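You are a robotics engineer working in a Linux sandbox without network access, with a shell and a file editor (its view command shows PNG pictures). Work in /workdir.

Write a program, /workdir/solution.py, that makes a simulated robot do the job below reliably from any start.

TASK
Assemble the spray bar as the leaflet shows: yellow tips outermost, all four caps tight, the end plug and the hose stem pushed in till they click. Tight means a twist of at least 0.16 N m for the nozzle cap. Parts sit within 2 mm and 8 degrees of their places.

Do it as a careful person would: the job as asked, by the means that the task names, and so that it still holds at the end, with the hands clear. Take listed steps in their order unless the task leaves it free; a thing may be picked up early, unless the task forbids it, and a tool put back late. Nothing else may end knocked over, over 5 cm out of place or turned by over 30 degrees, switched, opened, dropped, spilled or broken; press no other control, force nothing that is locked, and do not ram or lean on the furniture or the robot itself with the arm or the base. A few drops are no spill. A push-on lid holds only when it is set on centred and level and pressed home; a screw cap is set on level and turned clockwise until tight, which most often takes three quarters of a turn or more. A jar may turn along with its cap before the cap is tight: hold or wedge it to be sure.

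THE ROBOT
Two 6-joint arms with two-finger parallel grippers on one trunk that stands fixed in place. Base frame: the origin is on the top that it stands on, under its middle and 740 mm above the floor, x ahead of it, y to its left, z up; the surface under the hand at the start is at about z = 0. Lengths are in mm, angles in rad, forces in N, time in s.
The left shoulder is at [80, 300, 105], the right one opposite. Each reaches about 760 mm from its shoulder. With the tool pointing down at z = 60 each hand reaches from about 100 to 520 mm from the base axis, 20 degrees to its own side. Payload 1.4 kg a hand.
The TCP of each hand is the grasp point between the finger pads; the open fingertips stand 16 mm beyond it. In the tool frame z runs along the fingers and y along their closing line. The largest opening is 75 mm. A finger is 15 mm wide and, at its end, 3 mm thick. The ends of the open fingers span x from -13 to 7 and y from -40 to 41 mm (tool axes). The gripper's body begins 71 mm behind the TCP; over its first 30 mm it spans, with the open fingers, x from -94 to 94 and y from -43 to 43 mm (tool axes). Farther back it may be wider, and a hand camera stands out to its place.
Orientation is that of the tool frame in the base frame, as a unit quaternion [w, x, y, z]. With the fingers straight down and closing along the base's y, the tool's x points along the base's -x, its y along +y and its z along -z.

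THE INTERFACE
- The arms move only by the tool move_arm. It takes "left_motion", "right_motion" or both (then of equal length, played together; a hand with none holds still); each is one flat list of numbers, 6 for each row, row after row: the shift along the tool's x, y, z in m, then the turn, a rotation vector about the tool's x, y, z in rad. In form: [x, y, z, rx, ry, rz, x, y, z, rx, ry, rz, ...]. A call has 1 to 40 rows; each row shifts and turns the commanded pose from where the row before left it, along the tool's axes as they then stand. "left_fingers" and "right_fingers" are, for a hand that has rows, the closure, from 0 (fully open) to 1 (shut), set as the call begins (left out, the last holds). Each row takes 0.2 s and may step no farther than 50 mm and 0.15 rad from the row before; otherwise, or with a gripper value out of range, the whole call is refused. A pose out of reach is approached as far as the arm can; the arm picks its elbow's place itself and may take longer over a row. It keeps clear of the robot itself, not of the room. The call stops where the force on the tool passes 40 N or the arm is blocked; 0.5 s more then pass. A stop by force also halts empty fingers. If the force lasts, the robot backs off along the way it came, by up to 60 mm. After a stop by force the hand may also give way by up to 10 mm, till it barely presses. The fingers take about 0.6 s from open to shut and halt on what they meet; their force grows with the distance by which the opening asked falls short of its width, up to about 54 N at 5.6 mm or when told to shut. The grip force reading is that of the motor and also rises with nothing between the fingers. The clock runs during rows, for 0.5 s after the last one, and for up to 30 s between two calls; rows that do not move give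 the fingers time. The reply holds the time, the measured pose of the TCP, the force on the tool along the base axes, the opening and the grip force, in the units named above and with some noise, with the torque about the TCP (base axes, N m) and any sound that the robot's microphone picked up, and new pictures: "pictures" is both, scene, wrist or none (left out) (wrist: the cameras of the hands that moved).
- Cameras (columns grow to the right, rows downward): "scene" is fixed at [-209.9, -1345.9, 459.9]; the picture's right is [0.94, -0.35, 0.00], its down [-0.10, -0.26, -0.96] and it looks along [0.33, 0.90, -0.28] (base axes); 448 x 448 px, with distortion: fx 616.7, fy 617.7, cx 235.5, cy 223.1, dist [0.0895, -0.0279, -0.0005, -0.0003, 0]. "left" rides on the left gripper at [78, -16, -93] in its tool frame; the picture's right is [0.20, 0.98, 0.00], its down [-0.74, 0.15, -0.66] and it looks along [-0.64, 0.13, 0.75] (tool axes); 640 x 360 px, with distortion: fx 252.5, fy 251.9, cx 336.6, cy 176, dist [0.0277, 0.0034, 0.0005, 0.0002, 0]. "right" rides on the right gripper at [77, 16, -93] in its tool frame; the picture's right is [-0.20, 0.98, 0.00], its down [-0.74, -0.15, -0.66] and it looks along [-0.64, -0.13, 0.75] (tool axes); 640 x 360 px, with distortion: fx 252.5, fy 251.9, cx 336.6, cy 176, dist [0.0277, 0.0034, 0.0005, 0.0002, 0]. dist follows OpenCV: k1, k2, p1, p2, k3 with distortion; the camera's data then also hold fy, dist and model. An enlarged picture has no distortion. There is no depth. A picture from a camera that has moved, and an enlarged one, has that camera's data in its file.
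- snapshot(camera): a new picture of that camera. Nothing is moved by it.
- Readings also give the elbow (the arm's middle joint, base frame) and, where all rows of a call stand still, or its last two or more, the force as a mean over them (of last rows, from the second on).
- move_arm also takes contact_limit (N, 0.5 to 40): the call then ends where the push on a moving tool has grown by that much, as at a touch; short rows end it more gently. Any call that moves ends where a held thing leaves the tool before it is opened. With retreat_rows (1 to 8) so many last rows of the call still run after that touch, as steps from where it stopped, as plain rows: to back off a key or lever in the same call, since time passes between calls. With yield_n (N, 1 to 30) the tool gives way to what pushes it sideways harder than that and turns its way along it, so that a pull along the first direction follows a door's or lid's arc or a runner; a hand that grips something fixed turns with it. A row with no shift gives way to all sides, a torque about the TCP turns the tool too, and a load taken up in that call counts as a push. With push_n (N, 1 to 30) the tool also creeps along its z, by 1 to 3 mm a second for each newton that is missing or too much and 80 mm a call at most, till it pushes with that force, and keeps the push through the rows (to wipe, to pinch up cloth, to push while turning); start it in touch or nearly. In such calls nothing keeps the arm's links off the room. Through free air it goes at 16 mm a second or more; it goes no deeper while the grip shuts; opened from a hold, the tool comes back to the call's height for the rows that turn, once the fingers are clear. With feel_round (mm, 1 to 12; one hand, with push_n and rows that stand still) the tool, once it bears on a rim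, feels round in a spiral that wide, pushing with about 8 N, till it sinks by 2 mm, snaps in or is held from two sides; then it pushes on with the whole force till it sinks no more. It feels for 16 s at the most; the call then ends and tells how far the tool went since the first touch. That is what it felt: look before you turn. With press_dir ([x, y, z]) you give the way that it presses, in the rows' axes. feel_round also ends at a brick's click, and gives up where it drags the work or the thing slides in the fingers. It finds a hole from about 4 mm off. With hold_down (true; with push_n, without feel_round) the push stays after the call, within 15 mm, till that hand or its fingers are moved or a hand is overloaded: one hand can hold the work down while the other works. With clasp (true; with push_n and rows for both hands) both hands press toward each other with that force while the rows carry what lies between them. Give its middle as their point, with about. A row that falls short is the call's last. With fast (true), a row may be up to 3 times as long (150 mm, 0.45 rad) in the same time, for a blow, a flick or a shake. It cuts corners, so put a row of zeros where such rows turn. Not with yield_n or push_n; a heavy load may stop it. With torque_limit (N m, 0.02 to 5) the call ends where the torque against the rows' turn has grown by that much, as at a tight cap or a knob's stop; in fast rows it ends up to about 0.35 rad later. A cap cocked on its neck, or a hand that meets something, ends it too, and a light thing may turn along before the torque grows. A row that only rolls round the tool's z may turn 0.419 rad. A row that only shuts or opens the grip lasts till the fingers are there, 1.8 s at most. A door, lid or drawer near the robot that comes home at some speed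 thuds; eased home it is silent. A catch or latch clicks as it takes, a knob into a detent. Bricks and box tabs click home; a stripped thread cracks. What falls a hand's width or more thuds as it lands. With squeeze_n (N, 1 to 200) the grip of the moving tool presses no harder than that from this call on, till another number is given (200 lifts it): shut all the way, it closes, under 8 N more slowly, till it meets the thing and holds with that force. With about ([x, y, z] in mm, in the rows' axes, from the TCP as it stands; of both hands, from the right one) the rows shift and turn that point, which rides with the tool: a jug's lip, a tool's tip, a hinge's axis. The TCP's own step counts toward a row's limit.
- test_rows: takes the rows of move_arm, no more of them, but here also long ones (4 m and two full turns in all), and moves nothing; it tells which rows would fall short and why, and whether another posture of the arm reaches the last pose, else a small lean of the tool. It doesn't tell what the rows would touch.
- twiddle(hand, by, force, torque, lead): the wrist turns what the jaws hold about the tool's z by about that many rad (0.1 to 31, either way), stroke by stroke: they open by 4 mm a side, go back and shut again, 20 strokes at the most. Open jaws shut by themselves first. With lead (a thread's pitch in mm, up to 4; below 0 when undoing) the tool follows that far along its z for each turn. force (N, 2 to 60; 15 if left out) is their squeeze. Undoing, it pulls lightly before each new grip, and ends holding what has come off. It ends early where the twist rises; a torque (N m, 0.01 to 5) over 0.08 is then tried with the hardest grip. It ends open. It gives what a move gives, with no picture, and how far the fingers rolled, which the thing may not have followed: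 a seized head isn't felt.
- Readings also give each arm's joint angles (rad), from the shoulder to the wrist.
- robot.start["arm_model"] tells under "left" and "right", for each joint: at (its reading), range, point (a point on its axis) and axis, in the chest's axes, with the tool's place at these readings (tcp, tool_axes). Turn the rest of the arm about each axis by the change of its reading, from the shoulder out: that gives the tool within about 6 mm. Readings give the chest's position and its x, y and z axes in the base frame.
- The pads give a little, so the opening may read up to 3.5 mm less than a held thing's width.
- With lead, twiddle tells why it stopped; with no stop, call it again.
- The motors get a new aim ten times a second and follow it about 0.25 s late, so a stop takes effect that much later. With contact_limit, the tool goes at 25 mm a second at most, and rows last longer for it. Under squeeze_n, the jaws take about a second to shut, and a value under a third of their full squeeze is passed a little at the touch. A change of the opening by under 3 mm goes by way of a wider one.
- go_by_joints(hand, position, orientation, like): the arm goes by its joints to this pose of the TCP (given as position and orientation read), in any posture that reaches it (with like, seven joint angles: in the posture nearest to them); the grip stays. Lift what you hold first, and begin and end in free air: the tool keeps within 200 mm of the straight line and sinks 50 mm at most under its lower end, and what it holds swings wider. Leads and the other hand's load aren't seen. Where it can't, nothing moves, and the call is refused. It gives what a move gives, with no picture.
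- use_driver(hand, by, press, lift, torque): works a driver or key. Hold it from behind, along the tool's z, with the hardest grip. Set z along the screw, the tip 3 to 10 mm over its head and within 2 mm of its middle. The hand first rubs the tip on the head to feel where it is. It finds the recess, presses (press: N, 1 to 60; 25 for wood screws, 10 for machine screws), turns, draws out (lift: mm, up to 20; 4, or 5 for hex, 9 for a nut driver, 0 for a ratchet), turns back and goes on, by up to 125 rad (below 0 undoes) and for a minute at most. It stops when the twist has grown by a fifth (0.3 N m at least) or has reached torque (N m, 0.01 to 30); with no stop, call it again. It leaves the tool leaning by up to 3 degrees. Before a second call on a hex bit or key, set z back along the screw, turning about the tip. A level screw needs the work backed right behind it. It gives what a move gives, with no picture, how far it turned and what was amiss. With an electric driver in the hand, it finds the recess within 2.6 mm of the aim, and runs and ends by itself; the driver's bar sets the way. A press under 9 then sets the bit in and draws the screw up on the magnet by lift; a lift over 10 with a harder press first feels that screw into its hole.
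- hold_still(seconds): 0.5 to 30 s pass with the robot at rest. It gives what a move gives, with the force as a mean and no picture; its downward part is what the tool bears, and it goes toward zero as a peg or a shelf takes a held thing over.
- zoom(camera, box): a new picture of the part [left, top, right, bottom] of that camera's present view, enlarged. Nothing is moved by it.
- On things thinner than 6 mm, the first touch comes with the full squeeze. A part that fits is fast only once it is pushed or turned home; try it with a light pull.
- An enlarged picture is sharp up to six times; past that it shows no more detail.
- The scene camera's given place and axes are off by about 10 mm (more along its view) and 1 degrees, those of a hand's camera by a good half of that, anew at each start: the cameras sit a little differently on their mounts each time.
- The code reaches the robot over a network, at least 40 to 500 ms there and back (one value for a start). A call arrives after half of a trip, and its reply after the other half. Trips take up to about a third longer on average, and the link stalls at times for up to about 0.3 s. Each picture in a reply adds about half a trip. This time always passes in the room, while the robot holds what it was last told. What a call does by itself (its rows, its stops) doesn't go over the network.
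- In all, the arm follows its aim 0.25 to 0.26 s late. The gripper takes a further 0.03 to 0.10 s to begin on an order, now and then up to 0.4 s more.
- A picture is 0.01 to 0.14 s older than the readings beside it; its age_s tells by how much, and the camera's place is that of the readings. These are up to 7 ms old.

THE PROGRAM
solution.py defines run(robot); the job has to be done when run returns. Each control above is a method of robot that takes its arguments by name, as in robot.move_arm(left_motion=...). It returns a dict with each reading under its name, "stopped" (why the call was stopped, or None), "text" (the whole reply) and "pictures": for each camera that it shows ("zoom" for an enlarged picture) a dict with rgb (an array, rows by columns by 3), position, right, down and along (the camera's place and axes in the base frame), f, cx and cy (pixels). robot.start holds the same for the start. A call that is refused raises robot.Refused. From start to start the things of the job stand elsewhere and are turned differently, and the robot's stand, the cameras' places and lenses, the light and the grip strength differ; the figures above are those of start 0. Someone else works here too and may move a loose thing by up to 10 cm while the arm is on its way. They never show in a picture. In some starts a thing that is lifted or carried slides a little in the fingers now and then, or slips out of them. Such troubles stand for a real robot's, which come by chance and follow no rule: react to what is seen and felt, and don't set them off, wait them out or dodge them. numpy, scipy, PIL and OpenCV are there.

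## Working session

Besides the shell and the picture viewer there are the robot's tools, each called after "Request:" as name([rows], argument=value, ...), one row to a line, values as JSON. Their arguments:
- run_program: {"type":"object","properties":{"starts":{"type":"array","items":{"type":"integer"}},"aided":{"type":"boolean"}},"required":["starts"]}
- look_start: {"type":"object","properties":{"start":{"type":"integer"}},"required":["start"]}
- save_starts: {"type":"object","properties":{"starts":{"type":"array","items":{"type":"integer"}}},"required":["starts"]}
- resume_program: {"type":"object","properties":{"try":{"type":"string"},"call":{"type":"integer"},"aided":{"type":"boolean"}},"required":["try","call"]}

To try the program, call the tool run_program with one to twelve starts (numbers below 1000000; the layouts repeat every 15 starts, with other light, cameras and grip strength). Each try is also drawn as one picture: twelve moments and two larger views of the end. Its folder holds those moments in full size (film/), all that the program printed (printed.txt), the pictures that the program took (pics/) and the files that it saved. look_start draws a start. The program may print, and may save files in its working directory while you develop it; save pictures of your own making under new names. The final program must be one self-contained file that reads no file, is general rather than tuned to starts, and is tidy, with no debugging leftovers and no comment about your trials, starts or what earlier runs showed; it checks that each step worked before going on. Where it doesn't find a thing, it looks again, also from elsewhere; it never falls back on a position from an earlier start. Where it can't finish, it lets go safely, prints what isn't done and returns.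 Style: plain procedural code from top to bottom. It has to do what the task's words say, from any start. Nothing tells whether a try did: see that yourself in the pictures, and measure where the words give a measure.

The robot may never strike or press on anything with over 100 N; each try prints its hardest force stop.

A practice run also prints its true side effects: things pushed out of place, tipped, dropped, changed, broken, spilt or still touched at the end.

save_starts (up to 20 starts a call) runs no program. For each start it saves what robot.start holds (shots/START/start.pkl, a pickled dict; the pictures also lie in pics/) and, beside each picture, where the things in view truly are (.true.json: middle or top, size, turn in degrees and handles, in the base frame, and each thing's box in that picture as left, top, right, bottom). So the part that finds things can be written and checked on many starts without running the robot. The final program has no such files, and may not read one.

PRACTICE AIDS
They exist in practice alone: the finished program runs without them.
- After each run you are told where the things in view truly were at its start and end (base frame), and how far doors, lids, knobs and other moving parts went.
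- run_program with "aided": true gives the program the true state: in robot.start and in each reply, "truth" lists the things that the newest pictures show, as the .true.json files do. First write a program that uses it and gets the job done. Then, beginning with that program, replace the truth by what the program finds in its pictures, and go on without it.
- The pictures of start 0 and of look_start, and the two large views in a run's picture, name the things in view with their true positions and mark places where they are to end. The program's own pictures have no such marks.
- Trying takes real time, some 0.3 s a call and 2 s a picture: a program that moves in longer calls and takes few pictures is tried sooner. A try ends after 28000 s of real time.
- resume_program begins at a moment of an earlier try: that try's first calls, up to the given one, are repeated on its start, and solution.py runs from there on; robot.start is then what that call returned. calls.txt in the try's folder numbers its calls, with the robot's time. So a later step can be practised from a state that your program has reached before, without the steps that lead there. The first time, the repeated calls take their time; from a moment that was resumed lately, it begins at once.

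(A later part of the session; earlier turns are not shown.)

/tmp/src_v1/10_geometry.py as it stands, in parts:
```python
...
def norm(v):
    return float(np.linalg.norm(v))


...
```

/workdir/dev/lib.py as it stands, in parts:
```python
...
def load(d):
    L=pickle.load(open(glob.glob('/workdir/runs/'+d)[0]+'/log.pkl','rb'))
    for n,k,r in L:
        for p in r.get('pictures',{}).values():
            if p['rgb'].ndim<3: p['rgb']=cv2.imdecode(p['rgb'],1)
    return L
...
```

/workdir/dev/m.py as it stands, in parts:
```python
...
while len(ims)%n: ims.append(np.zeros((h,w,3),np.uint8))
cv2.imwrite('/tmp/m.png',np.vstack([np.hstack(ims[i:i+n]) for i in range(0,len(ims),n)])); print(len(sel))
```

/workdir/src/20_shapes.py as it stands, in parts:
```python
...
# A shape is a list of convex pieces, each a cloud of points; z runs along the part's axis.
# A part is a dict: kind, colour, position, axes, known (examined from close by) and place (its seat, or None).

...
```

Request:
run_program(starts=[90,91,92,93,94,95,96,97])

```text
start 90: the program ran to its end; ended at 1291 s after 576 calls; force stops 0; side effects: none; picture: runs/033_start90/film.png
truly, at the start (base frame, mm): tip filter middle [416.0, 106.0, 15.0], turned 86.0 degrees; spray tip middle [258.0, -244.0, 8.0], turned 47.0 degrees; tip filter middle [301.0, -49.0, 15.0], turned -117.0 degrees; spray tip middle [276.0, -568.0, 11.0], turned 135.0 degrees; tip filter middle [432.0, -108.0, 15.0], turned -137.0 degrees; spray tip middle [368.0, -427.0, 11.0], turned 80.0 degrees; tip filter middle [275.0, 15.0, 15.0], turned 47.0 degrees; spray tip middle [259.0, -181.0, 11.0], turned 159.0 degrees; nozzle cap middle [301.0, 205.0, 11.0], turned 19.0 degrees; nozzle cap middle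 [119.0, -164.0, 11.0], turned 180.0 degrees; nozzle cap middle [163.0, -314.0, 11.0], turned 174.0 degrees; nozzle cap middle [180.0, -172.0, 11.0], turned 14.0 degrees; end plug middle [263.0, 126.0, 10.0], turned -76.0 degrees; hose stem middle [364.0, -552.0, 10.0], turned 170.0 degrees; spray bar leaflet middle [603.0, -139.0, 133.0], turned -86.0 degrees
truly, at the end (base frame, mm): tip filter middle [340.0, -93.0, 69.0], turned -15.0 degrees; spray tip middle [339.0, -327.0, 89.0], turned -158.0 degrees; tip filter middle [340.0, -249.0, 69.0], turned -177.0 degrees; tip filter middle [340.0, -327.0, 69.0], turned -94.0 degrees; spray tip middle [340.0, -170.0, 89.0], turned 126.0 degrees; tip filter middle [340.0, -171.0, 69.0], turned 63.0 degrees; spray tip middle [340.0, -93.0, 89.0], turned -92.0 degrees; nozzle cap middle [340.0, -93.0, 79.0], turned -59.0 degrees; nozzle cap middle [340.0, -171.0, 79.0], turned -134.0 degrees; nozzle cap middle [340.0, -327.0, 79.0], turned -114.0 degrees; nozzle cap middle [340.0, -249.0, 79.0], turned 31.0 degrees; end plug middle [340.0, -40.0, 40.0], turned 180.0 degrees; hose stem middle [340.0, -389.0, 40.0], turned 2.0 degrees; blue ring nut middle [320.0, -890.0, 9.0], turned -90.0 degrees; clear strainer dome middle [230.0, -910.0, 29.0], turned -90.0 degrees; clogged screen middle [410.0, -890.0, 25.0], turned -90.0 degrees
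The spray bar is assembled.

start 91: the program ran to its end; ended at 1516 s after 578 calls; force stops 0; side effects: none; picture: runs/033_start91/film.png
truly, at the start (base frame, mm): tip filter middle [73.0, 42.0, 15.0], turned 158.0 degrees; spray tip middle [197.0, -638.0, 11.0], turned 121.0 degrees; tip filter middle [148.0, -98.0, 15.0], turned 42.0 degrees; spray tip middle [119.0, -432.0, 11.0], turned 53.0 degrees; tip filter middle [167.0, -220.0, 15.0], turned 161.0 degrees; spray tip middle [435.0, -458.0, 11.0], turned -99.0 degrees; spray tip middle [148.0, -379.0, 11.0], turned 140.0 degrees; nozzle cap middle [264.0, -109.0, 11.0], turned 123.0 degrees; nozzle cap middle [420.0, -145.0, 11.0], turned -117.0 degrees; nozzle cap middle [433.0, -379.0, 11.0], turned -11.0 degrees; nozzle cap middle [396.0, -509.0, 11.0], turned 155.0 degrees; end plug middle [334.0, -21.0, 10.0], turned -111.0 degrees; hose stem middle [309.0, -577.0, 10.0], turned 139.0 degrees; spray bar leaflet middle [582.0, -248.0, 133.0], turned -88.0 degrees
truly, at the end (base frame, mm): spray tip middle [339.0, -377.0, 89.0], turned -168.0 degrees; tip filter middle [340.0, -299.0, 69.0], turned 8.0 degrees; spray tip middle [340.0, -299.0, 89.0], turned -97.0 degrees; nozzle cap middle [340.0, -143.0, 79.0], turned -179.0 degrees; nozzle cap middle [340.0, -221.0, 79.0], turned 91.0 degrees; nozzle cap middle [340.0, -299.0, 79.0], turned 1.0 degrees; nozzle cap middle [340.0, -377.0, 79.0], turned 179.0 degrees; end plug middle [340.0, -90.0, 40.0], turned 180.0 degrees; hose stem middle [340.0, -439.0, 40.0], turned 179.0 degrees; spray bar leaflet middle [582.0, -248.0, 133.0], turned -88.0 degrees
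The spray bar is assembled.

start 92: the program ran to its end; ended at 1061 s after 478 calls; force stops 0; side effects: none; picture: runs/033_start92/film.png
truly, at the start (base frame, mm): tip filter middle [286.0, 68.0, 15.0], turned 149.0 degrees; spray tip middle [338.0, -462.0, 11.0], turned 30.0 degrees; tip filter middle [167.0, -126.0, 15.0], turned 161.0 degrees; spray tip middle [151.0, -210.0, 11.0], turned -129.0 degrees; tip filter middle [368.0, 144.0, 15.0], turned -34.0 degrees; spray tip middle [138.0, -254.0, 11.0], turned -58.0 degrees; tip filter middle [270.0, -250.0, 15.0], turned -134.0 degrees; spray tip middle [280.0, -86.0, 11.0], turned -69.0 degrees; nozzle cap middle [71.0, -137.0, 11.0], turned -46.0 degrees; nozzle cap middle [275.0, -142.0, 11.0], turned 82.0 degrees; nozzle cap middle [101.0, -502.0, 11.0], turned -12.0 degrees; nozzle cap middle [269.0, -342.0, 11.0], turned 139.0 degrees; end plug middle [403.0, 8.0, 10.0], turned -105.0 degrees; hose stem middle [332.0, -389.0, 10.0], turned 118.0 degrees; spray bar leaflet middle [566.0, -284.0, 133.0], turned -86.0 degrees
truly, at the end (base frame, mm): tip filter middle [340.0, -121.0, 69.0], turned -180.0 degrees; spray tip middle [340.0, -277.0, 89.0], turned 180.0 degrees; tip filter middle [340.0, -199.0, 69.0], turned 14.0 degrees; spray tip middle [340.0, -120.0, 89.0], turned -39.0 degrees; tip filter middle [340.0, -43.0, 69.0], turned -46.0 degrees; spray tip middle [340.0, -199.0, 89.0], turned -133.0 degrees; spray tip middle [340.0, -43.0, 89.0], turned 97.0 degrees; nozzle cap middle [340.0, -121.0, 79.0], turned -106.0 degrees; nozzle cap middle [340.0, -43.0, 79.0], turned 17.0 degrees; nozzle cap middle [340.0, -277.0, 79.0], turned 71.0 degrees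; nozzle cap middle [340.0, -199.0, 79.0], turned -135.0 degrees; end plug middle [340.0, 10.0, 40.0], turned 180.0 degrees; hose stem middle [340.0, -339.0, 40.0], turned 1.0 degrees; clear strainer dome middle [230.0, -860.0, 29.0], turned -90.0 degrees; clogged screen middle [410.0, -840.0, 25.0], turned -90.0 degrees; spray bar leaflet middle [566.0, -284.0, 133.0], turned -86.0 degrees
The spray bar is assembled.

start 93: the program ran to its end; ended at 1282 s after 490 calls; force stops 0; side effects: none; picture: runs/033_start93/film.png
truly, at the start (base frame, mm): tip filter middle [307.0, 187.0, 15.0], turned -111.0 degrees; spray tip middle [155.0, 0.0, 11.0], turned 143.0 degrees; tip filter middle [366.0, 112.0, 15.0], turned -59.0 degrees; tip filter middle [434.0, -47.0, 15.0], turned -170.0 degrees; spray tip middle [417.0, -137.0, 11.0], turned -57.0 degrees; tip filter middle [7.0, 184.0, 15.0], turned 146.0 degrees; spray tip middle [150.0, -393.0, 11.0], turned 140.0 degrees; nozzle cap middle [399.0, 166.0, 11.0], turned 71.0 degrees; nozzle cap middle [149.0, 138.0, 11.0], turned 148.0 degrees; nozzle cap middle [423.0, -244.0, 11.0], turned -74.0 degrees; nozzle cap middle [282.0, -52.0, 11.0], turned -47.0 degrees; end plug middle [305.0, 105.0, 10.0], turned -119.0 degrees; hose stem middle [323.0, -269.0, 10.0], turned 178.0 degrees; spray bar leaflet middle [589.0, -100.0, 133.0], turned -90.0 degrees
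truly, at the end (base frame, mm): tip filter middle [340.0, 57.0, 69.0], turned -67.0 degrees; spray tip middle [340.0, 57.0, 89.0], turned -21.0 degrees; spray tip middle [340.0, -99.0, 89.0], turned 24.0 degrees; tip filter middle [340.0, -177.0, 69.0], turned 130.0 degrees; spray tip middle [340.0, -21.0, 89.0], turned 107.0 degrees; tip filter middle [340.0, -21.0, 69.0], turned 172.0 degrees; spray tip middle [340.0, -177.0, 89.0], turned -55.0 degrees; nozzle cap middle [340.0, 57.0, 79.0], turned 135.0 degrees; nozzle cap middle [340.0, -21.0, 79.0], turned 62.0 degrees; nozzle cap middle [340.0, -177.0, 79.0], turned 29.0 degrees; nozzle cap middle [340.0, -99.0, 79.0], turned 9.0 degrees; end plug middle [340.0, 110.0, 40.0], turned 180.0 degrees; hose stem middle [340.0, -239.0, 40.0], turned 0.0 degrees; clear strainer dome middle [230.0, -760.0, 29.0], turned -90.0 degrees; blue ring nut middle [320.0, -740.0, 9.0], turned -90.0 degrees; clogged screen middle [410.0, -740.0, 25.0], turned -90.0 degrees
The spray bar is assembled.

start 94: the program ran to its end; ended at 1049 s after 538 calls; force stops 0; side effects: none; picture: runs/033_start94/film.png
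truly, at the start (base frame, mm): tip filter middle [31.0, 142.0, 15.0], turned 98.0 degrees; spray tip middle [305.0, -327.0, 11.0], turned -24.0 degrees; tip filter middle [182.0, 211.0, 15.0], turned -135.0 degrees; spray tip middle [377.0, -441.0, 11.0], turned -117.0 degrees; tip filter middle [457.0, -209.0, 15.0], turned 18.0 degrees; spray tip middle [449.0, -25.0, 11.0], turned -124.0 degrees; tip filter middle [81.0, -152.0, 15.0], turned 41.0 degrees; spray tip middle [404.0, -28.0, 11.0], turned -78.0 degrees; nozzle cap middle [253.0, 241.0, 11.0], turned 157.0 degrees; nozzle cap middle [103.0, -65.0, 11.0], turned -102.0 degrees; nozzle cap middle [247.0, -432.0, 11.0], turned -81.0 degrees; nozzle cap middle [383.0, -297.0, 11.0], turned -55.0 degrees; end plug middle [382.0, 258.0, 10.0], turned -97.0 degrees; hose stem middle [434.0, -331.0, 10.0], turned 142.0 degrees; spray bar leaflet middle [595.0, -92.0, 133.0], turned -87.0 degrees
truly, at the end (base frame, mm): tip filter middle [340.0, -21.0, 69.0], turned -144.0 degrees; spray tip middle [340.0, -177.0, 89.0], turned 41.0 degrees; tip filter middle [340.0, 57.0, 69.0], turned 172.0 degrees; spray tip middle [340.0, -99.0, 89.0], turned 78.0 degrees; tip filter middle [340.0, -177.0, 69.0], turned -57.0 degrees; spray tip middle [340.0, -20.0, 89.0], turned -167.0 degrees; spray tip middle [340.0, 57.0, 89.0], turned 178.0 degrees; nozzle cap middle [340.0, 57.0, 79.0], turned 136.0 degrees; nozzle cap middle [340.0, -21.0, 79.0], turned -104.0 degrees; nozzle cap middle [340.0, -177.0, 79.0], turned 32.0 degrees; nozzle cap middle [340.0, -99.0, 79.0], turned 90.0 degrees; end plug middle [340.0, 110.0, 40.0], turned 180.0 degrees; hose stem middle [340.0, -239.0, 40.0], turned 180.0 degrees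; clear strainer dome middle [230.0, -760.0, 29.0], turned -90.0 degrees; blue ring nut middle [320.0, -740.0, 9.0], turned -90.0 degrees; clogged screen middle [410.0, -740.0, 25.0], turned -90.0 degrees
The spray bar is assembled.

start 95: the program ran to its end; ended at 1227 s after 515 calls; force stops 0; side effects: none; picture: runs/033_start95/film.png
truly, at the start (base frame, mm): tip filter middle [283.0, -178.0, 15.0], turned 16.0 degrees; spray tip middle [466.0, -374.0, 11.0], turned 168.0 degrees; tip filter middle [301.0, 173.0, 15.0], turned -90.0 degrees; spray tip middle [188.0, -450.0, 11.0], turned 45.0 degrees; spray tip middle [75.0, -456.0, 11.0], turned 68.0 degrees; tip filter middle [160.0, -29.0, 15.0], turned 101.0 degrees; spray tip middle [421.0, -500.0, 11.0], turned -72.0 degrees; nozzle cap middle [234.0, 248.0, 11.0], turned -126.0 degrees; nozzle cap middle [452.0, -49.0, 11.0], turned 178.0 degrees; nozzle cap middle [379.0, -430.0, 11.0], turned -93.0 degrees; nozzle cap middle [440.0, -126.0, 11.0], turned 109.0 degrees; end plug middle [464.0, 121.0, 10.0], turned -116.0 degrees; hose stem middle [290.0, -477.0, 10.0], turned 118.0 degrees; spray bar leaflet middle [606.0, -246.0, 133.0], turned -88.0 degrees
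truly, at the end (base frame, mm): tip filter middle [340.0, -277.0, 69.0], turned -104.0 degrees; tip filter middle [340.0, -43.0, 69.0], turned -106.0 degrees; spray tip middle [340.0, -122.0, 89.0], turned -161.0 degrees; tip filter middle [340.0, -121.0, 69.0], turned -133.0 degrees; spray tip middle [340.0, -199.0, 89.0], turned -141.0 degrees; tip filter middle [340.0, -199.0, 69.0], turned -35.0 degrees; nozzle cap middle [340.0, -43.0, 79.0], turned 138.0 degrees; nozzle cap middle [340.0, -121.0, 79.0], turned 171.0 degrees; nozzle cap middle [340.0, -277.0, 79.0], turned 25.0 degrees; nozzle cap middle [340.0, -199.0, 79.0], turned -151.0 degrees; hose stem middle [340.0, -339.0, 40.0], turned 167.0 degrees; clear strainer dome middle [230.0, -860.0, 29.0], turned -90.0 degrees; clogged screen middle [410.0, -840.0, 25.0], turned -90.0 degrees
The spray bar is assembled.

start 96: the program ran to its end; ended at 1440 s after 672 calls; force stops 0; side effects: none; picture: runs/033_start96/film.png
truly, at the start (base frame, mm): tip filter middle [419.0, -106.0, 15.0], turned 148.0 degrees; spray tip middle [204.0, -364.0, 11.0], turned 69.0 degrees; tip filter middle [150.0, 107.0, 15.0], turned 124.0 degrees; spray tip middle [406.0, 121.0, 11.0], turned -1.0 degrees; tip filter middle [460.0, 37.0, 15.0], turned -18.0 degrees; spray tip middle [277.0, -23.0, 11.0], turned -126.0 degrees; tip filter middle [111.0, 33.0, 15.0], turned 120.0 degrees; spray tip middle [128.0, -116.0, 11.0], turned -129.0 degrees; nozzle cap middle [418.0, 232.0, 11.0], turned -88.0 degrees; nozzle cap middle [37.0, 161.0, 11.0], turned -170.0 degrees; nozzle cap middle [271.0, -237.0, 11.0], turned -6.0 degrees; nozzle cap middle [126.0, -47.0, 11.0], turned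 -26.0 degrees; end plug middle [480.0, 319.0, 10.0], turned -128.0 degrees; hose stem middle [449.0, -228.0, 10.0], turned 169.0 degrees; spray bar leaflet middle [595.0, 68.0, 133.0], turned -91.0 degrees; clogged screen middle [410.0, -640.0, 25.0], turned -90.0 degrees
truly, at the end (base frame, mm): tip filter middle [340.0, -77.0, 69.0], turned -178.0 degrees; spray tip middle [340.0, -77.0, 89.0], turned -111.0 degrees; tip filter middle [340.0, 157.0, 69.0], turned -103.0 degrees; spray tip middle [340.0, 80.0, 89.0], turned 31.0 degrees; tip filter middle [340.0, 1.0, 69.0], turned -4.0 degrees; spray tip middle [340.0, 1.0, 89.0], turned -66.0 degrees; tip filter middle [340.0, 79.0, 69.0], turned 166.0 degrees; spray tip middle [340.0, 157.0, 89.0], turned -116.0 degrees; nozzle cap middle [340.0, 157.0, 79.0], turned 64.0 degrees; nozzle cap middle [340.0, 79.0, 79.0], turned 54.0 degrees; nozzle cap middle [340.0, -77.0, 79.0], turned 91.0 degrees; nozzle cap middle [340.0, 1.0, 79.0], turned -131.0 degrees; end plug middle [340.0, 210.0, 40.0], turned 180.0 degrees; hose stem middle [340.0, -139.0, 40.0], turned 3.0 degrees; clear strainer dome middle [230.0, -660.0, 29.0], turned -90.0 degrees; blue ring nut middle [320.0, -640.0, 9.0], turned -90.0 degrees
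The spray bar is assembled.

start 97: the program ran to its end; ended at 1226 s after 577 calls; force stops 0; side effects: none; picture: runs/033_start97/film.png
truly, at the start (base frame, mm): tip filter middle [463.0, -80.0, 15.0], turned -7.0 degrees; spray tip middle [430.0, -232.0, 11.0], turned 43.0 degrees; tip filter middle [274.0, -59.0, 15.0], turned -130.0 degrees; spray tip middle [248.0, 107.0, 11.0], turned 116.0 degrees; tip filter middle [127.0, -110.0, 15.0], turned -11.0 degrees; spray tip middle [293.0, -123.0, 11.0], turned -55.0 degrees; tip filter middle [122.0, 49.0, 15.0], turned -163.0 degrees; spray tip middle [61.0, -151.0, 11.0], turned 108.0 degrees; nozzle cap middle [462.0, 285.0, 11.0], turned -74.0 degrees; nozzle cap middle [163.0, -37.0, 11.0], turned 130.0 degrees; nozzle cap middle [510.0, -412.0, 11.0], turned 69.0 degrees; end plug middle [242.0, 258.0, 10.0], turned -88.0 degrees; hose stem middle [510.0, -279.0, 10.0], turned 162.0 degrees; spray bar leaflet middle [610.0, -17.0, 133.0], turned -92.0 degrees
truly, at the end (base frame, mm): tip filter middle [340.0, -21.0, 69.0], turned -37.0 degrees; spray tip middle [340.0, -177.0, 89.0], turned -146.0 degrees; spray tip middle [340.0, -21.0, 89.0], turned -123.0 degrees; tip filter middle [340.0, -99.0, 69.0], turned -11.0 degrees; spray tip middle [340.0, -99.0, 89.0], turned 80.0 degrees; tip filter middle [340.0, 57.0, 69.0], turned -133.0 degrees; spray tip middle [340.0, 57.0, 89.0], turned 49.0 degrees; nozzle cap middle [340.0, 57.0, 79.0], turned -61.0 degrees; nozzle cap middle [340.0, -21.0, 79.0], turned -29.0 degrees; nozzle cap middle [340.0, -99.0, 79.0], turned -45.0 degrees; nozzle cap middle [340.0, -177.0, 79.0], turned -58.0 degrees; end plug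 middle [340.0, 110.0, 40.0], turned 179.0 degrees; hose stem middle [340.0, -239.0, 40.0], turned 0.0 degrees; clear strainer dome middle [230.0, -760.0, 29.0], turned -90.0 degrees; blue ring nut middle [320.0, -740.0, 9.0], turned -90.0 degrees; clogged screen middle [410.0, -740.0, 25.0], turned -90.0 degrees
The spray bar is assembled.
```

```bash
cd /workdir; ls runs/033_start95 runs/033_start95/film; ls runs/033_start95/pics | wc -l; tail -5 runs/033_start95/calls.txt | cut -c1-200; python -c "
from PIL import Image; print(Image.open('runs/033_start95/film.png').size)"
```

```text
runs/033_start95:
calls.txt
film
film.png
pics
printed.txt
solution.py

runs/033_start95/film:
00_0s.png
01_44s.png
02_91s.png
03_141s.png
04_209s.png
05_292s.png
06_406s.png
07_571s.png
08_791s.png
09_931s.png
10_1093s.png
11_1227s.png
388
511 1215.8 s move_arm
512 1217.8 s move_arm
513 1220.2 s move_arm
514 1220.5 s zoom
515 1226.8 s move_arm
(1280, 1000)
```

View /workdir/runs/033_start95/film.png

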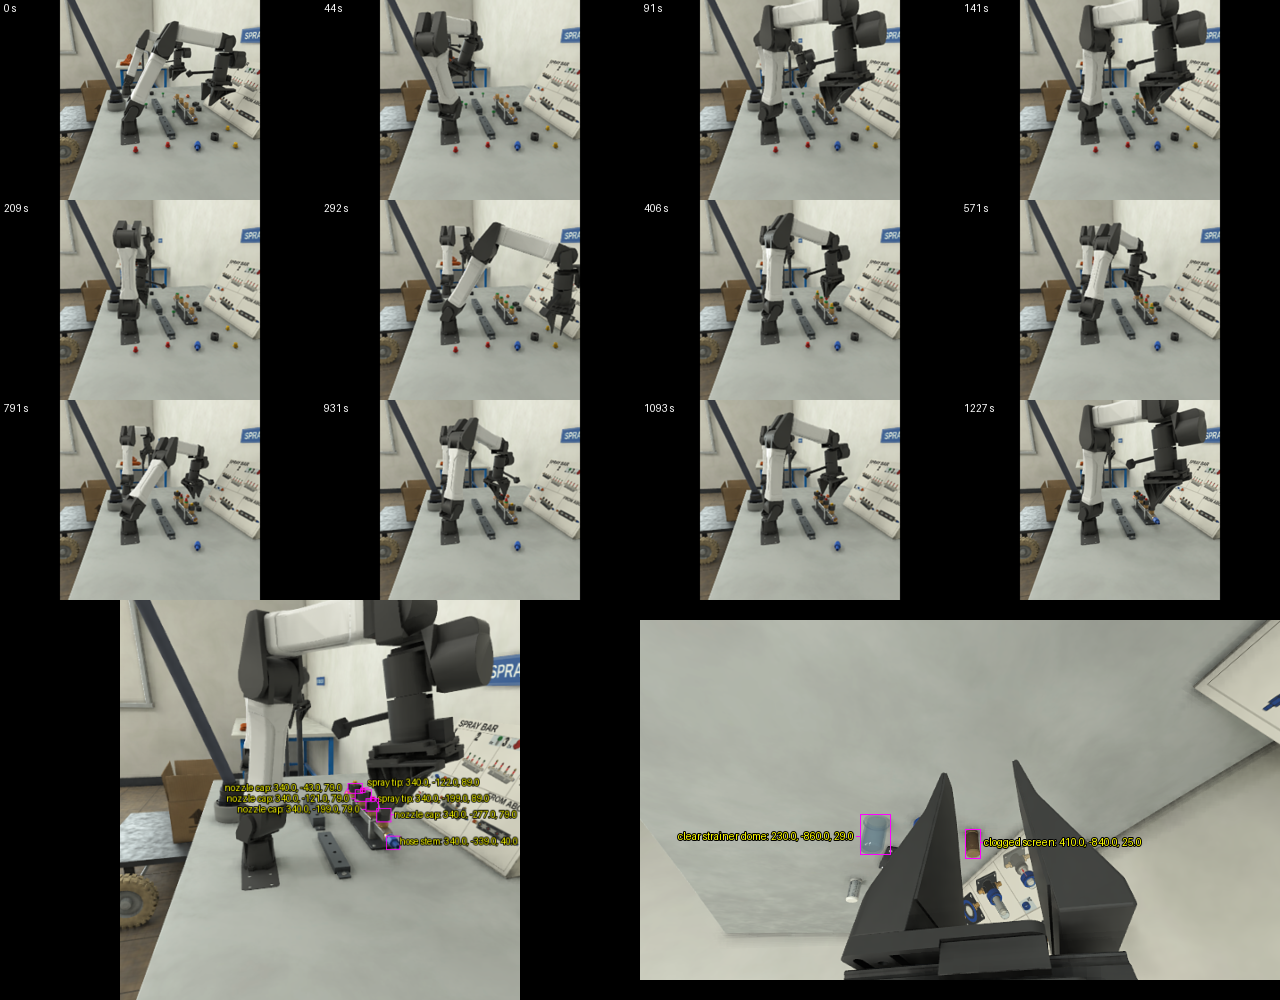

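```bash
cd /workdir; ls runs/033_start95/pics | tail -4; cat runs/033_start95/pics/$(ls runs/033_start95/pics | grep json | tail -1) | head -c 900; cat > dev/ends.py <<'E'
import sys,glob,json,cv2,numpy as np
BAR={0:-210,1:-260,2:-160,3:-60,4:-60,5:-160,6:40,7:-60,8:-210,9:-60,10:40,11:340,12:140,13:-160,14:-210}
rows=[]
for d in sorted(sum([glob.glob('/workdir/runs/'+a) for a in sys.argv[1:]],[]),key=lambda d:int(d.split('start')[-1])):
    s=int(d.split('start')[-1]); by=BAR[s%15]
    seats=[(340,by-179,40)]+[(340,by+y,82) for y in(-117,-39,39,117)]+[(340,by+170,40)]
    last={}
    for f in sorted(glob.glob(d+'/pics/*zoom*.json'),key=lambda f:int(f.split('/')[-1].split('_')[0])):
        j=json.load(open(f)); j=j.get('camera',j) if isinstance(j.get('camera'),dict) else j
        H,W=cv2.imread(f[:-5]+'.png').shape[:2] if 'HW' not in dir() else HW; HW=(H,W)
        ray=np.array(j['right'])*(W/2-j['cx'])/j['f']+np.array(j['down'])*(H/2-j['cy'])/j['f']+np.array(j['along']); ray/=np.linalg.norm(ray)
        v=np.array(seats)-j['position']; off=np.linalg.norm(np.cross(v,ray),axis=1); k=off.argmin()
        if off[k]<26 and np.linalg.norm(v[k])<215: last[k]=f[:-5]+'.png'
    row=[]
    for k in range(6):
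        im=cv2.imread(last[k]) if k in last else np.zeros((360,640,3),np.uint8); h,w=im.shape[:2]
        im=cv2.resize(im[:,int(w*.12):int(w*.88)],(250,185),interpolation=cv2.INTER_AREA)
        cv2.putText(im,f"{s} {['stem','1','2','3','4','plug'][k]} #{last.get(k,'/_').split('/')[-1].split('_')[0]}",(3,14),0,0.5,(255,0,255),1); row.append(im)
    rows.append(np.hstack(row))
cv2.imwrite('/tmp/m.png',np.vstack(rows))
E
python dev/ends.py '033_*'
```

```text
562_zoom.json
562_zoom.png
570_zoom.json
570_zoom.png
{"position": [325.9, -424.2, 148.7], "right": [-0.9833, 0.1803, 0.0251], "down": [0.1326, 0.6146, 0.7776], "along": [0.1249, 0.7679, -0.6283], "f": 840.6, "cx": 331.7, "cy": 381.7, "age_s": 0.03}
```

View /tmp/m.png

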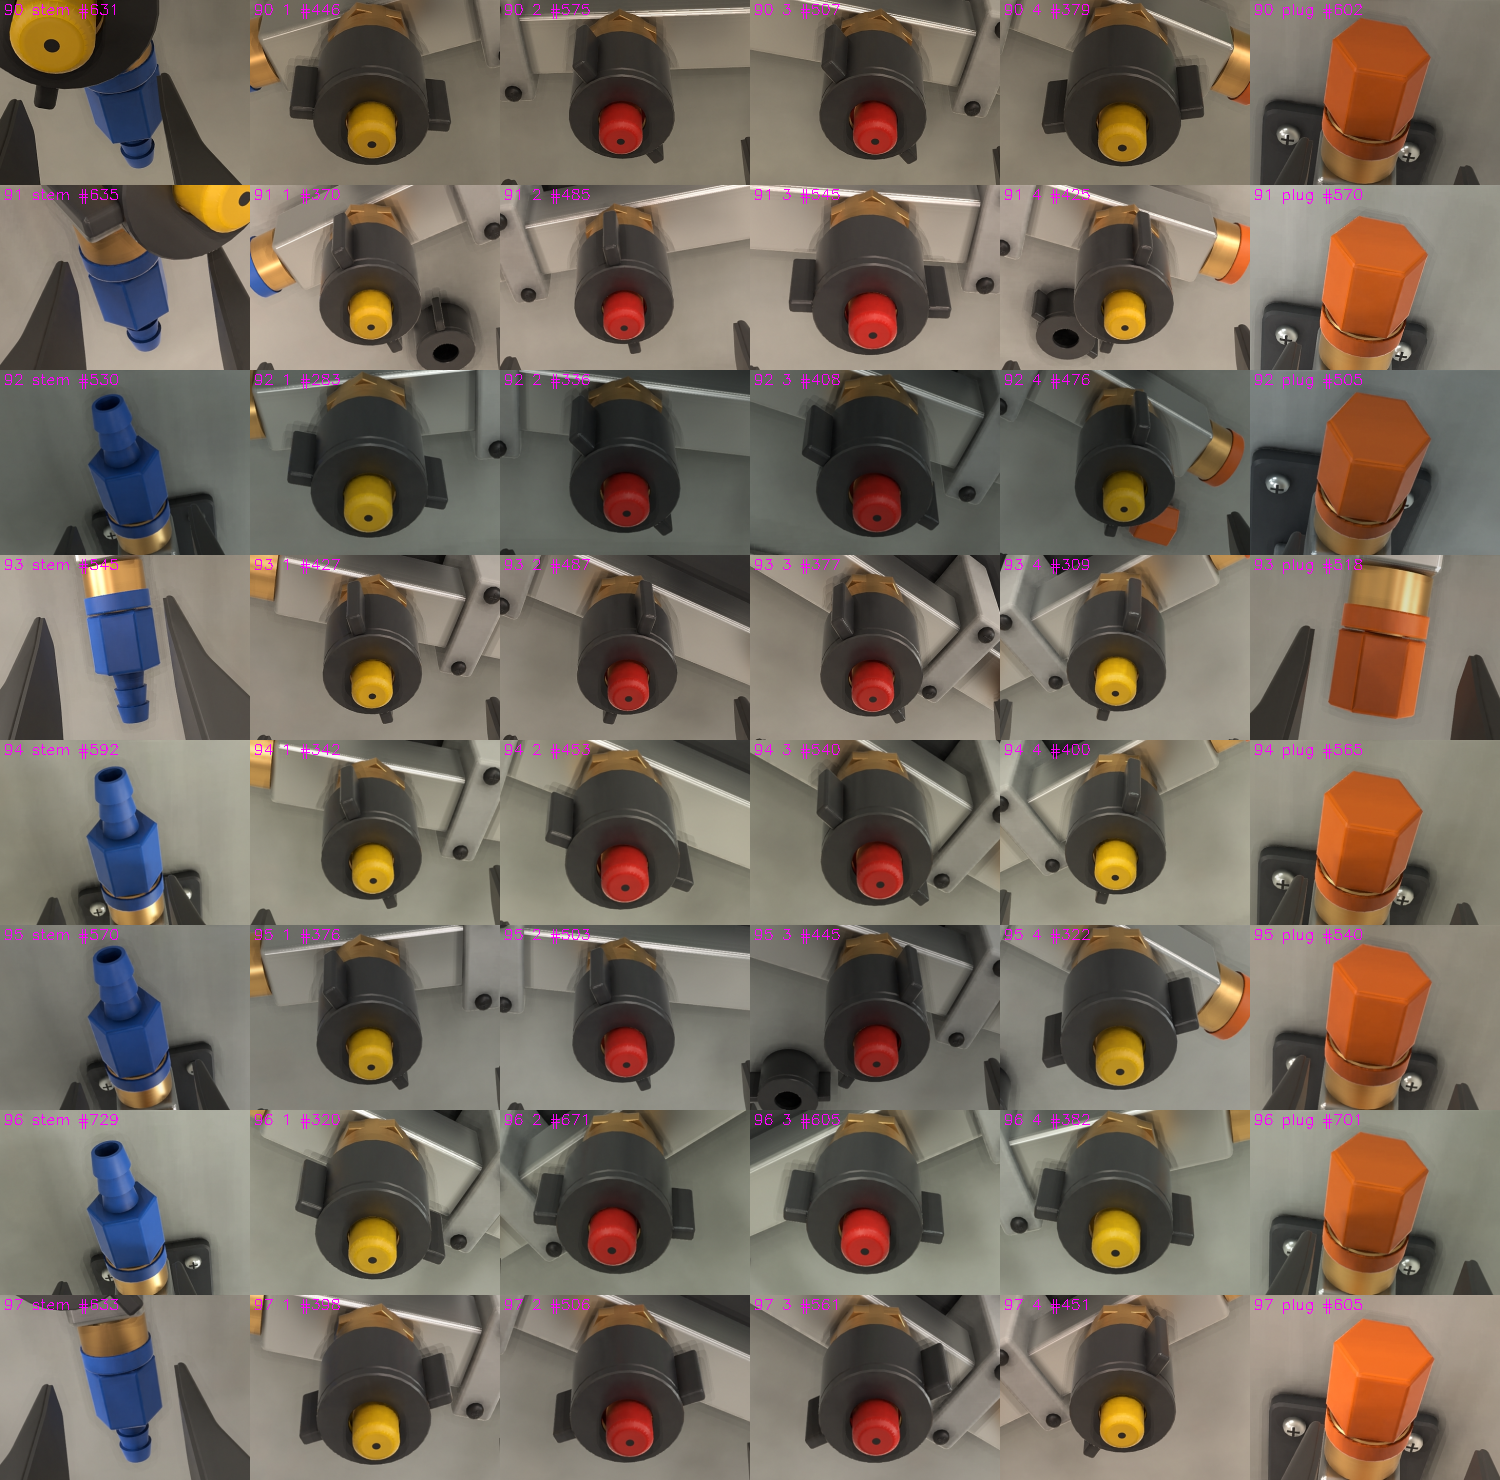

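Request:
run_program(starts=[98,99,100,101,102,103,104])

```text
start 98: the program ran to its end; ended at 1378 s after 626 calls; force stops 0; side effects: none; picture: runs/034_start98/film.png
truly, at the start (base frame, mm): tip filter middle [184.0, -193.0, 7.0], turned 115.0 degrees; spray tip middle [149.0, -383.0, 8.0], turned 88.0 degrees; tip filter middle [382.0, 28.0, 15.0], turned 156.0 degrees; spray tip middle [135.0, -60.0, 11.0], turned -100.0 degrees; tip filter middle [278.0, -143.0, 15.0], turned -84.0 degrees; spray tip middle [415.0, -98.0, 11.0], turned 131.0 degrees; tip filter middle [380.0, -352.0, 15.0], turned 16.0 degrees; spray tip middle [405.0, -230.0, 11.0], turned -157.0 degrees; nozzle cap middle [520.0, 98.0, 11.0], turned -179.0 degrees; nozzle cap middle [287.0, -13.0, 11.0], turned -161.0 degrees; nozzle cap middle [348.0, -463.0, 11.0], turned 77.0 degrees; nozzle cap middle [45.0, -450.0, 11.0], turned 123.0 degrees; end plug middle [268.0, 127.0, 10.0], turned -92.0 degrees; hose stem middle [292.0, -549.0, 10.0], turned 166.0 degrees; spray bar leaflet middle [581.0, -223.0, 133.0], turned -96.0 degrees
truly, at the end (base frame, mm): spray tip middle [340.0, -93.0, 89.0], turned 58.0 degrees; tip filter middle [340.0, -93.0, 69.0], turned -157.0 degrees; spray tip middle [340.0, -171.0, 89.0], turned -129.0 degrees; spray tip middle [340.0, -249.0, 89.0], turned -154.0 degrees; spray tip middle [340.0, -327.0, 89.0], turned -97.0 degrees; nozzle cap middle [340.0, -93.0, 79.0], turned 120.0 degrees; nozzle cap middle [340.0, -171.0, 79.0], turned -150.0 degrees; nozzle cap middle [340.0, -327.0, 79.0], turned -15.0 degrees; nozzle cap middle [340.0, -249.0, 79.0], turned -180.0 degrees; end plug middle [340.0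, -40.0, 40.0], turned 1.0 degrees; hose stem middle [340.0, -389.0, 40.0], turned 1.0 degrees; clear strainer dome middle [230.0, -910.0, 29.0], turned -90.0 degrees; clogged screen middle [410.0, -890.0, 25.0], turned -90.0 degrees
The spray bar is assembled.

start 99: the program ran to its end; ended at 1119 s after 542 calls; force stops 0; side effects: none; picture: runs/034_start99/film.png
truly, at the start (base frame, mm): tip filter middle [296.0, 340.0, 15.0], turned 38.0 degrees; spray tip middle [311.0, -222.0, 11.0], turned -155.0 degrees; tip filter middle [278.0, 49.0, 15.0], turned -75.0 degrees; spray tip middle [291.0, 114.0, 11.0], turned 89.0 degrees; tip filter middle [117.0, -112.0, 15.0], turned 105.0 degrees; spray tip middle [129.0, -377.0, 11.0], turned 17.0 degrees; tip filter middle [417.0, 165.0, 15.0], turned 38.0 degrees; spray tip middle [379.0, -335.0, 11.0], turned -128.0 degrees; nozzle cap middle [216.0, 242.0, 11.0], turned 22.0 degrees; nozzle cap middle [395.0, 112.0, 11.0], turned 81.0 degrees; nozzle cap middle [158.0, -452.0, 11.0], turned 18.0 degrees; nozzle cap middle [115.0, -39.0, 11.0], turned -108.0 degrees; end plug middle [303.0, 192.0, 10.0], turned -124.0 degrees; hose stem middle [360.0, -251.0, 10.0], turned 119.0 degrees; spray bar leaflet middle [595.0, 48.0, 133.0], turned -87.0 degrees
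truly, at the end (base frame, mm): spray tip middle [340.0, 58.0, 89.0], turned -125.0 degrees; tip filter middle [340.0, -99.0, 69.0], turned 148.0 degrees; spray tip middle [340.0, -21.0, 89.0], turned 107.0 degrees; tip filter middle [340.0, -177.0, 69.0], turned 17.0 degrees; spray tip middle [340.0, -177.0, 89.0], turned -9.0 degrees; nozzle cap middle [340.0, 57.0, 79.0], turned -88.0 degrees; nozzle cap middle [340.0, -21.0, 79.0], turned 140.0 degrees; nozzle cap middle [340.0, -177.0, 79.0], turned -140.0 degrees; nozzle cap middle [340.0, -99.0, 79.0], turned -132.0 degrees; end plug middle [340.0, 110.0, 40.0], turned 180.0 degrees; hose stem middle [340.0, -239.0, 40.0], turned 2.0 degrees; clear strainer dome middle [230.0, -760.0, 29.0], turned -90.0 degrees; blue ring nut middle [320.0, -740.0, 9.0], turned -90.0 degrees; clogged screen middle [410.0, -740.0, 25.0], turned -90.0 degrees
The spray bar is assembled.

start 100: the program ran to its end; ended at 1279 s after 532 calls; force stops 0; side effects: none; picture: runs/034_start100/film.png
truly, at the start (base frame, mm): tip filter middle [263.0, -86.0, 15.0], turned -14.0 degrees; spray tip middle [263.0, 259.0, 11.0], turned 22.0 degrees; tip filter middle [271.0, 57.0, 15.0], turned 143.0 degrees; spray tip middle [389.0, -174.0, 11.0], turned -161.0 degrees; tip filter middle [219.0, 350.0, 15.0], turned -42.0 degrees; spray tip middle [412.0, 147.0, 11.0], turned -125.0 degrees; nozzle cap middle [197.0, 423.0, 11.0], turned 15.0 degrees; nozzle cap middle [422.0, 212.0, 11.0], turned 3.0 degrees; nozzle cap middle [427.0, -4.0, 11.0], turned 106.0 degrees; nozzle cap middle [322.0, -325.0, 11.0], turned 158.0 degrees; end plug middle [279.0, 329.0, 10.0], turned -124.0 degrees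; hose stem middle [517.0, -218.0, 10.0], turned 107.0 degrees; spray bar leaflet middle [611.0, 84.0, 133.0], turned -90.0 degrees; clogged screen middle [410.0, -640.0, 25.0], turned -90.0 degrees
truly, at the end (base frame, mm): tip filter middle [340.0, 1.0, 69.0], turned 31.0 degrees; spray tip middle [340.0, 158.0, 89.0], turned -53.0 degrees; tip filter middle [340.0, 79.0, 69.0], turned -173.0 degrees; tip filter middle [340.0, 157.0, 69.0], turned -41.0 degrees; spray tip middle [340.0, 79.0, 89.0], turned -169.0 degrees; tip filter middle [340.0, -77.0, 69.0], turned 62.0 degrees; spray tip middle [340.0, -77.0, 89.0], turned -139.0 degrees; nozzle cap middle [340.0, 157.0, 79.0], turned -16.0 degrees; nozzle cap middle [340.0, 79.0, 79.0], turned -14.0 degrees; nozzle cap middle [340.0, 1.0, 79.0], turned 39.0 degrees; nozzle cap middle [340.0, -77.0, 79.0], turned -89.0 degrees; end plug middle [340.0, 210.0, 40.0], turned 172.0 degrees; hose stem middle [340.0, -139.0, 40.0], turned 2.0 degrees; clear strainer dome middle [230.0, -660.0, 29.0], turned -90.0 degrees; blue ring nut middle [320.0, -640.0, 9.0], turned -90.0 degrees; clogged screen middle [410.0, -640.0, 25.0], turned -90.0 degrees
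The spray bar is assembled.

start 101: the program ran to its end; ended at 1207 s after 529 calls; force stops 0; side effects: none; picture: runs/034_start101/film.png
truly, at the start (base frame, mm): tip filter middle [272.0, 323.0, 15.0], turned 14.0 degrees; spray tip middle [146.0, 304.0, 11.0], turned 169.0 degrees; tip filter middle [39.0, 583.0, 15.0], turned 95.0 degrees; tip filter middle [270.0, 361.0, 15.0], turned -118.0 degrees; spray tip middle [164.0, 0.0, 11.0], turned -44.0 degrees; tip filter middle [291.0, 150.0, 15.0], turned -106.0 degrees; spray tip middle [255.0, 258.0, 11.0], turned -157.0 degrees; nozzle cap middle [96.0, 631.0, 11.0], turned -12.0 degrees; nozzle cap middle [347.0, 529.0, 11.0], turned -127.0 degrees; nozzle cap middle [67.0, 110.0, 11.0], turned -45.0 degrees; nozzle cap middle [450.0, 34.0, 11.0], turned -67.0 degrees; end plug middle [458.0, 631.0, 10.0], turned -116.0 degrees; hose stem middle [365.0, 76.0, 10.0], turned 146.0 degrees; clogged screen middle [410.0, -340.0, 25.0], turned -90.0 degrees; blue ring nut middle [320.0, -340.0, 9.0], turned -90.0 degrees; spray bar leaflet middle [580.0, 347.0, 133.0], turned -80.0 degrees
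truly, at the end (base frame, mm): spray tip middle [340.0, 457.0, 89.0], turned -100.0 degrees; spray tip middle [340.0, 379.0, 89.0], turned -159.0 degrees; spray tip middle [340.0, 302.0, 89.0], turned 46.0 degrees; tip filter middle [340.0, 223.0, 69.0], turned -8.0 degrees; spray tip middle [340.0, 223.0, 89.0], turned -103.0 degrees; nozzle cap middle [340.0, 457.0, 79.0], turned -151.0 degrees; nozzle cap middle [340.0, 379.0, 79.0], turned -79.0 degrees; nozzle cap middle [340.0, 301.0, 79.0], turned -23.0 degrees; nozzle cap middle [340.0, 223.0, 79.0], turned -15.0 degrees; end plug middle [340.0, 510.0, 40.0], turned 0.0 degrees; hose stem middle [340.0, 161.0, 40.0], turned 0.0 degrees; clean screen middle [230.0, -630.0, 25.0], turned -90.0 degrees; clear strainer dome middle [230.0, -360.0, 29.0], turned -90.0 degrees; blue ring nut middle [320.0, -340.0, 9.0], turned -90.0 degrees; red scrap tray middle [370.0, -690.0, 18.0], turned -90.0 degrees; strainer leaflet middle [599.0, -490.0, 133.0], turned -90.0 degrees
The spray bar is assembled.

start 102: the program ran to its end; ended at 1276 s after 520 calls; force stops 0; side effects: none; picture: runs/034_start102/film.png
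truly, at the start (base frame, mm): tip filter middle [282.0, 205.0, 15.0], turned -30.0 degrees; spray tip middle [229.0, -93.0, 15.0], turned -100.0 degrees; tip filter middle [274.0, 151.0, 15.0], turned -1.0 degrees; spray tip middle [138.0, -21.0, 11.0], turned 13.0 degrees; tip filter middle [165.0, 46.0, 15.0], turned -36.0 degrees; spray tip middle [402.0, 64.0, 11.0], turned -60.0 degrees; tip filter middle [454.0, -49.0, 15.0], turned 133.0 degrees; spray tip middle [161.0, 250.0, 11.0], turned -22.0 degrees; nozzle cap middle [435.0, 326.0, 11.0], turned -106.0 degrees; nozzle cap middle [440.0, 135.0, 11.0], turned 101.0 degrees; nozzle cap middle [94.0, -115.0, 11.0], turned 40.0 degrees; nozzle cap middle [312.0, -189.0, 11.0], turned -147.0 degrees; end plug middle [355.0, 340.0, 10.0], turned -130.0 degrees; hose stem middle [315.0, -64.0, 10.0], turned 168.0 degrees; clogged screen middle [410.0, -540.0, 25.0], turned -90.0 degrees; spray bar leaflet middle [603.0, 121.0, 133.0], turned -88.0 degrees
truly, at the end (base frame, mm): tip filter middle [340.0, 179.0, 69.0], turned 27.0 degrees; spray tip middle [340.0, 22.0, 89.0], turned -86.0 degrees; spray tip middle [340.0, 101.0, 89.0], turned 41.0 degrees; spray tip middle [340.0, 179.0, 89.0], turned -45.0 degrees; spray tip middle [340.0, 258.0, 89.0], turned -66.0 degrees; nozzle cap middle [340.0, 257.0, 79.0], turned 84.0 degrees; nozzle cap middle [340.0, 179.0, 79.0], turned 166.0 degrees; nozzle cap middle [340.0, 101.0, 79.0], turned 69.0 degrees; nozzle cap middle [340.0, 23.0, 79.0], turned -85.0 degrees; end plug middle [340.0, 310.0, 40.0], turned 1.0 degrees; hose stem middle [340.0, -39.0, 40.0], turned 1.0 degrees; clear strainer dome middle [230.0, -560.0, 29.0], turned -90.0 degrees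; blue ring nut middle [320.0, -540.0, 9.0], turned -90.0 degrees; clogged screen middle [410.0, -540.0, 25.0], turned -90.0 degrees; clean screen middle [230.0, -830.0, 25.0], turned -90.0 degrees; strainer leaflet middle [599.0, -690.0, 133.0], turned -90.0 degrees
The spray bar is assembled.

start 103: the program ran to its end; ended at 1088 s after 474 calls; force stops 0; side effects: none; picture: runs/034_start103/film.png
truly, at the start (base frame, mm): tip filter middle [249.0, 230.0, 15.0], turned 128.0 degrees; spray tip middle [250.0, 34.0, 11.0], turned 143.0 degrees; tip filter middle [318.0, -131.0, 21.0], turned -137.0 degrees; spray tip middle [283.0, -90.0, 11.0], turned 69.0 degrees; tip filter middle [280.0, -203.0, 15.0], turned -91.0 degrees; spray tip middle [165.0, -345.0, 11.0], turned -158.0 degrees; tip filter middle [313.0, 11.0, 15.0], turned 157.0 degrees; spray tip middle [441.0, -335.0, 11.0], turned 58.0 degrees; nozzle cap middle [320.0, 151.0, 11.0], turned 48.0 degrees; nozzle cap middle [369.0, 31.0, 11.0], turned -109.0 degrees; nozzle cap middle [278.0, -397.0, 11.0], turned -99.0 degrees; nozzle cap middle [127.0, -531.0, 11.0], turned 147.0 degrees; end plug middle [416.0, 160.0, 10.0], turned -79.0 degrees; hose stem middle [413.0, -416.0, 10.0], turned 135.0 degrees; spray bar leaflet middle [579.0, -75.0, 133.0], turned -94.0 degrees
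truly, at the end (base frame, mm): spray tip middle [340.0, -43.0, 89.0], turned -94.0 degrees; spray tip middle [340.0, -121.0, 89.0], turned 83.0 degrees; spray tip middle [340.0, -199.0, 89.0], turned -23.0 degrees; spray tip middle [340.0, -277.0, 89.0], turned -168.0 degrees; nozzle cap middle [340.0, -43.0, 79.0], turned -45.0 degrees; nozzle cap middle [340.0, -121.0, 79.0], turned 172.0 degrees; nozzle cap middle [340.0, -199.0, 79.0], turned -107.0 degrees; nozzle cap middle [340.0, -277.0, 79.0], turned -135.0 degrees; end plug middle [340.0, 10.0, 40.0], turned 180.0 degrees; hose stem middle [340.0, -339.0, 40.0], turned 0.0 degrees; blue ring nut middle [320.0, -840.0, 9.0], turned -90.0 degrees; clear strainer dome middle [230.0, -860.0, 29.0], turned -90.0 degrees; clogged screen middle [410.0, -840.0, 25.0], turned -90.0 degrees
The spray bar is assembled.

start 104: the program ran to its end; ended at 1013 s after 452 calls; force stops 0; side effects: none; picture: runs/034_start104/film.png
truly, at the start (base frame, mm): tip filter middle [274.0, -138.0, 15.0], turned 85.0 degrees; spray tip middle [293.0, -267.0, 11.0], turned 64.0 degrees; tip filter middle [415.0, -338.0, 15.0], turned -112.0 degrees; spray tip middle [473.0, -197.0, 11.0], turned -117.0 degrees; tip filter middle [406.0, -11.0, 15.0], turned -160.0 degrees; spray tip middle [195.0, -565.0, 11.0], turned -14.0 degrees; tip filter middle [412.0, -192.0, 15.0], turned 108.0 degrees; spray tip middle [396.0, -381.0, 11.0], turned 156.0 degrees; nozzle cap middle [452.0, -77.0, 11.0], turned -89.0 degrees; nozzle cap middle [240.0, 111.0, 11.0], turned 146.0 degrees; nozzle cap middle [171.0, -479.0, 11.0], turned -6.0 degrees; nozzle cap middle [392.0, -465.0, 11.0], turned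 -16.0 degrees; end plug middle [423.0, 66.0, 10.0], turned -146.0 degrees; hose stem middle [351.0, -547.0, 10.0], turned 124.0 degrees; spray bar leaflet middle [604.0, -208.0, 133.0], turned -90.0 degrees
truly, at the end (base frame, mm): tip filter middle [340.0, -171.0, 69.0], turned 26.0 degrees; spray tip middle [340.0, -93.0, 89.0], turned -162.0 degrees; spray tip middle [340.0, -171.0, 89.0], turned -88.0 degrees; tip filter middle [340.0, -93.0, 69.0], turned -129.0 degrees; spray tip middle [340.0, -249.0, 89.0], turned 105.0 degrees; tip filter middle [340.0, -249.0, 69.0], turned 94.0 degrees; spray tip middle [339.0, -327.0, 89.0], turned -130.0 degrees; nozzle cap middle [340.0, -171.0, 79.0], turned -147.0 degrees; nozzle cap middle [340.0, -93.0, 79.0], turned 44.0 degrees; nozzle cap middle [340.0, -327.0, 79.0], turned 14.0 degrees; nozzle cap middle [340.0, -249.0, 79.0], turned 46.0 degrees; end plug middle [340.0, -40.0, 40.0], turned 180.0 degrees; hose stem middle [340.0, -389.0, 40.0], turned 180.0 degrees; clear strainer dome middle [230.0, -910.0, 29.0], turned -90.0 degrees; clogged screen middle [410.0, -890.0, 25.0], turned -90.0 degrees
The spray bar is assembled.
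```

```bash
cd /workdir; python dev/ends.py '034_*'; cut -c1-200 runs/034_start98/calls.txt | awk '{$1="";$2="";$3=""; print}' | sort | uniq -c; grep -ihE "thud|crack|pop|left the tool|stopped" runs/03[34]_*/calls.txt runs/03[34]_*/printed.txt | head
```

```text
    361    move_arm
    113    test_rows
    152    zoom
```

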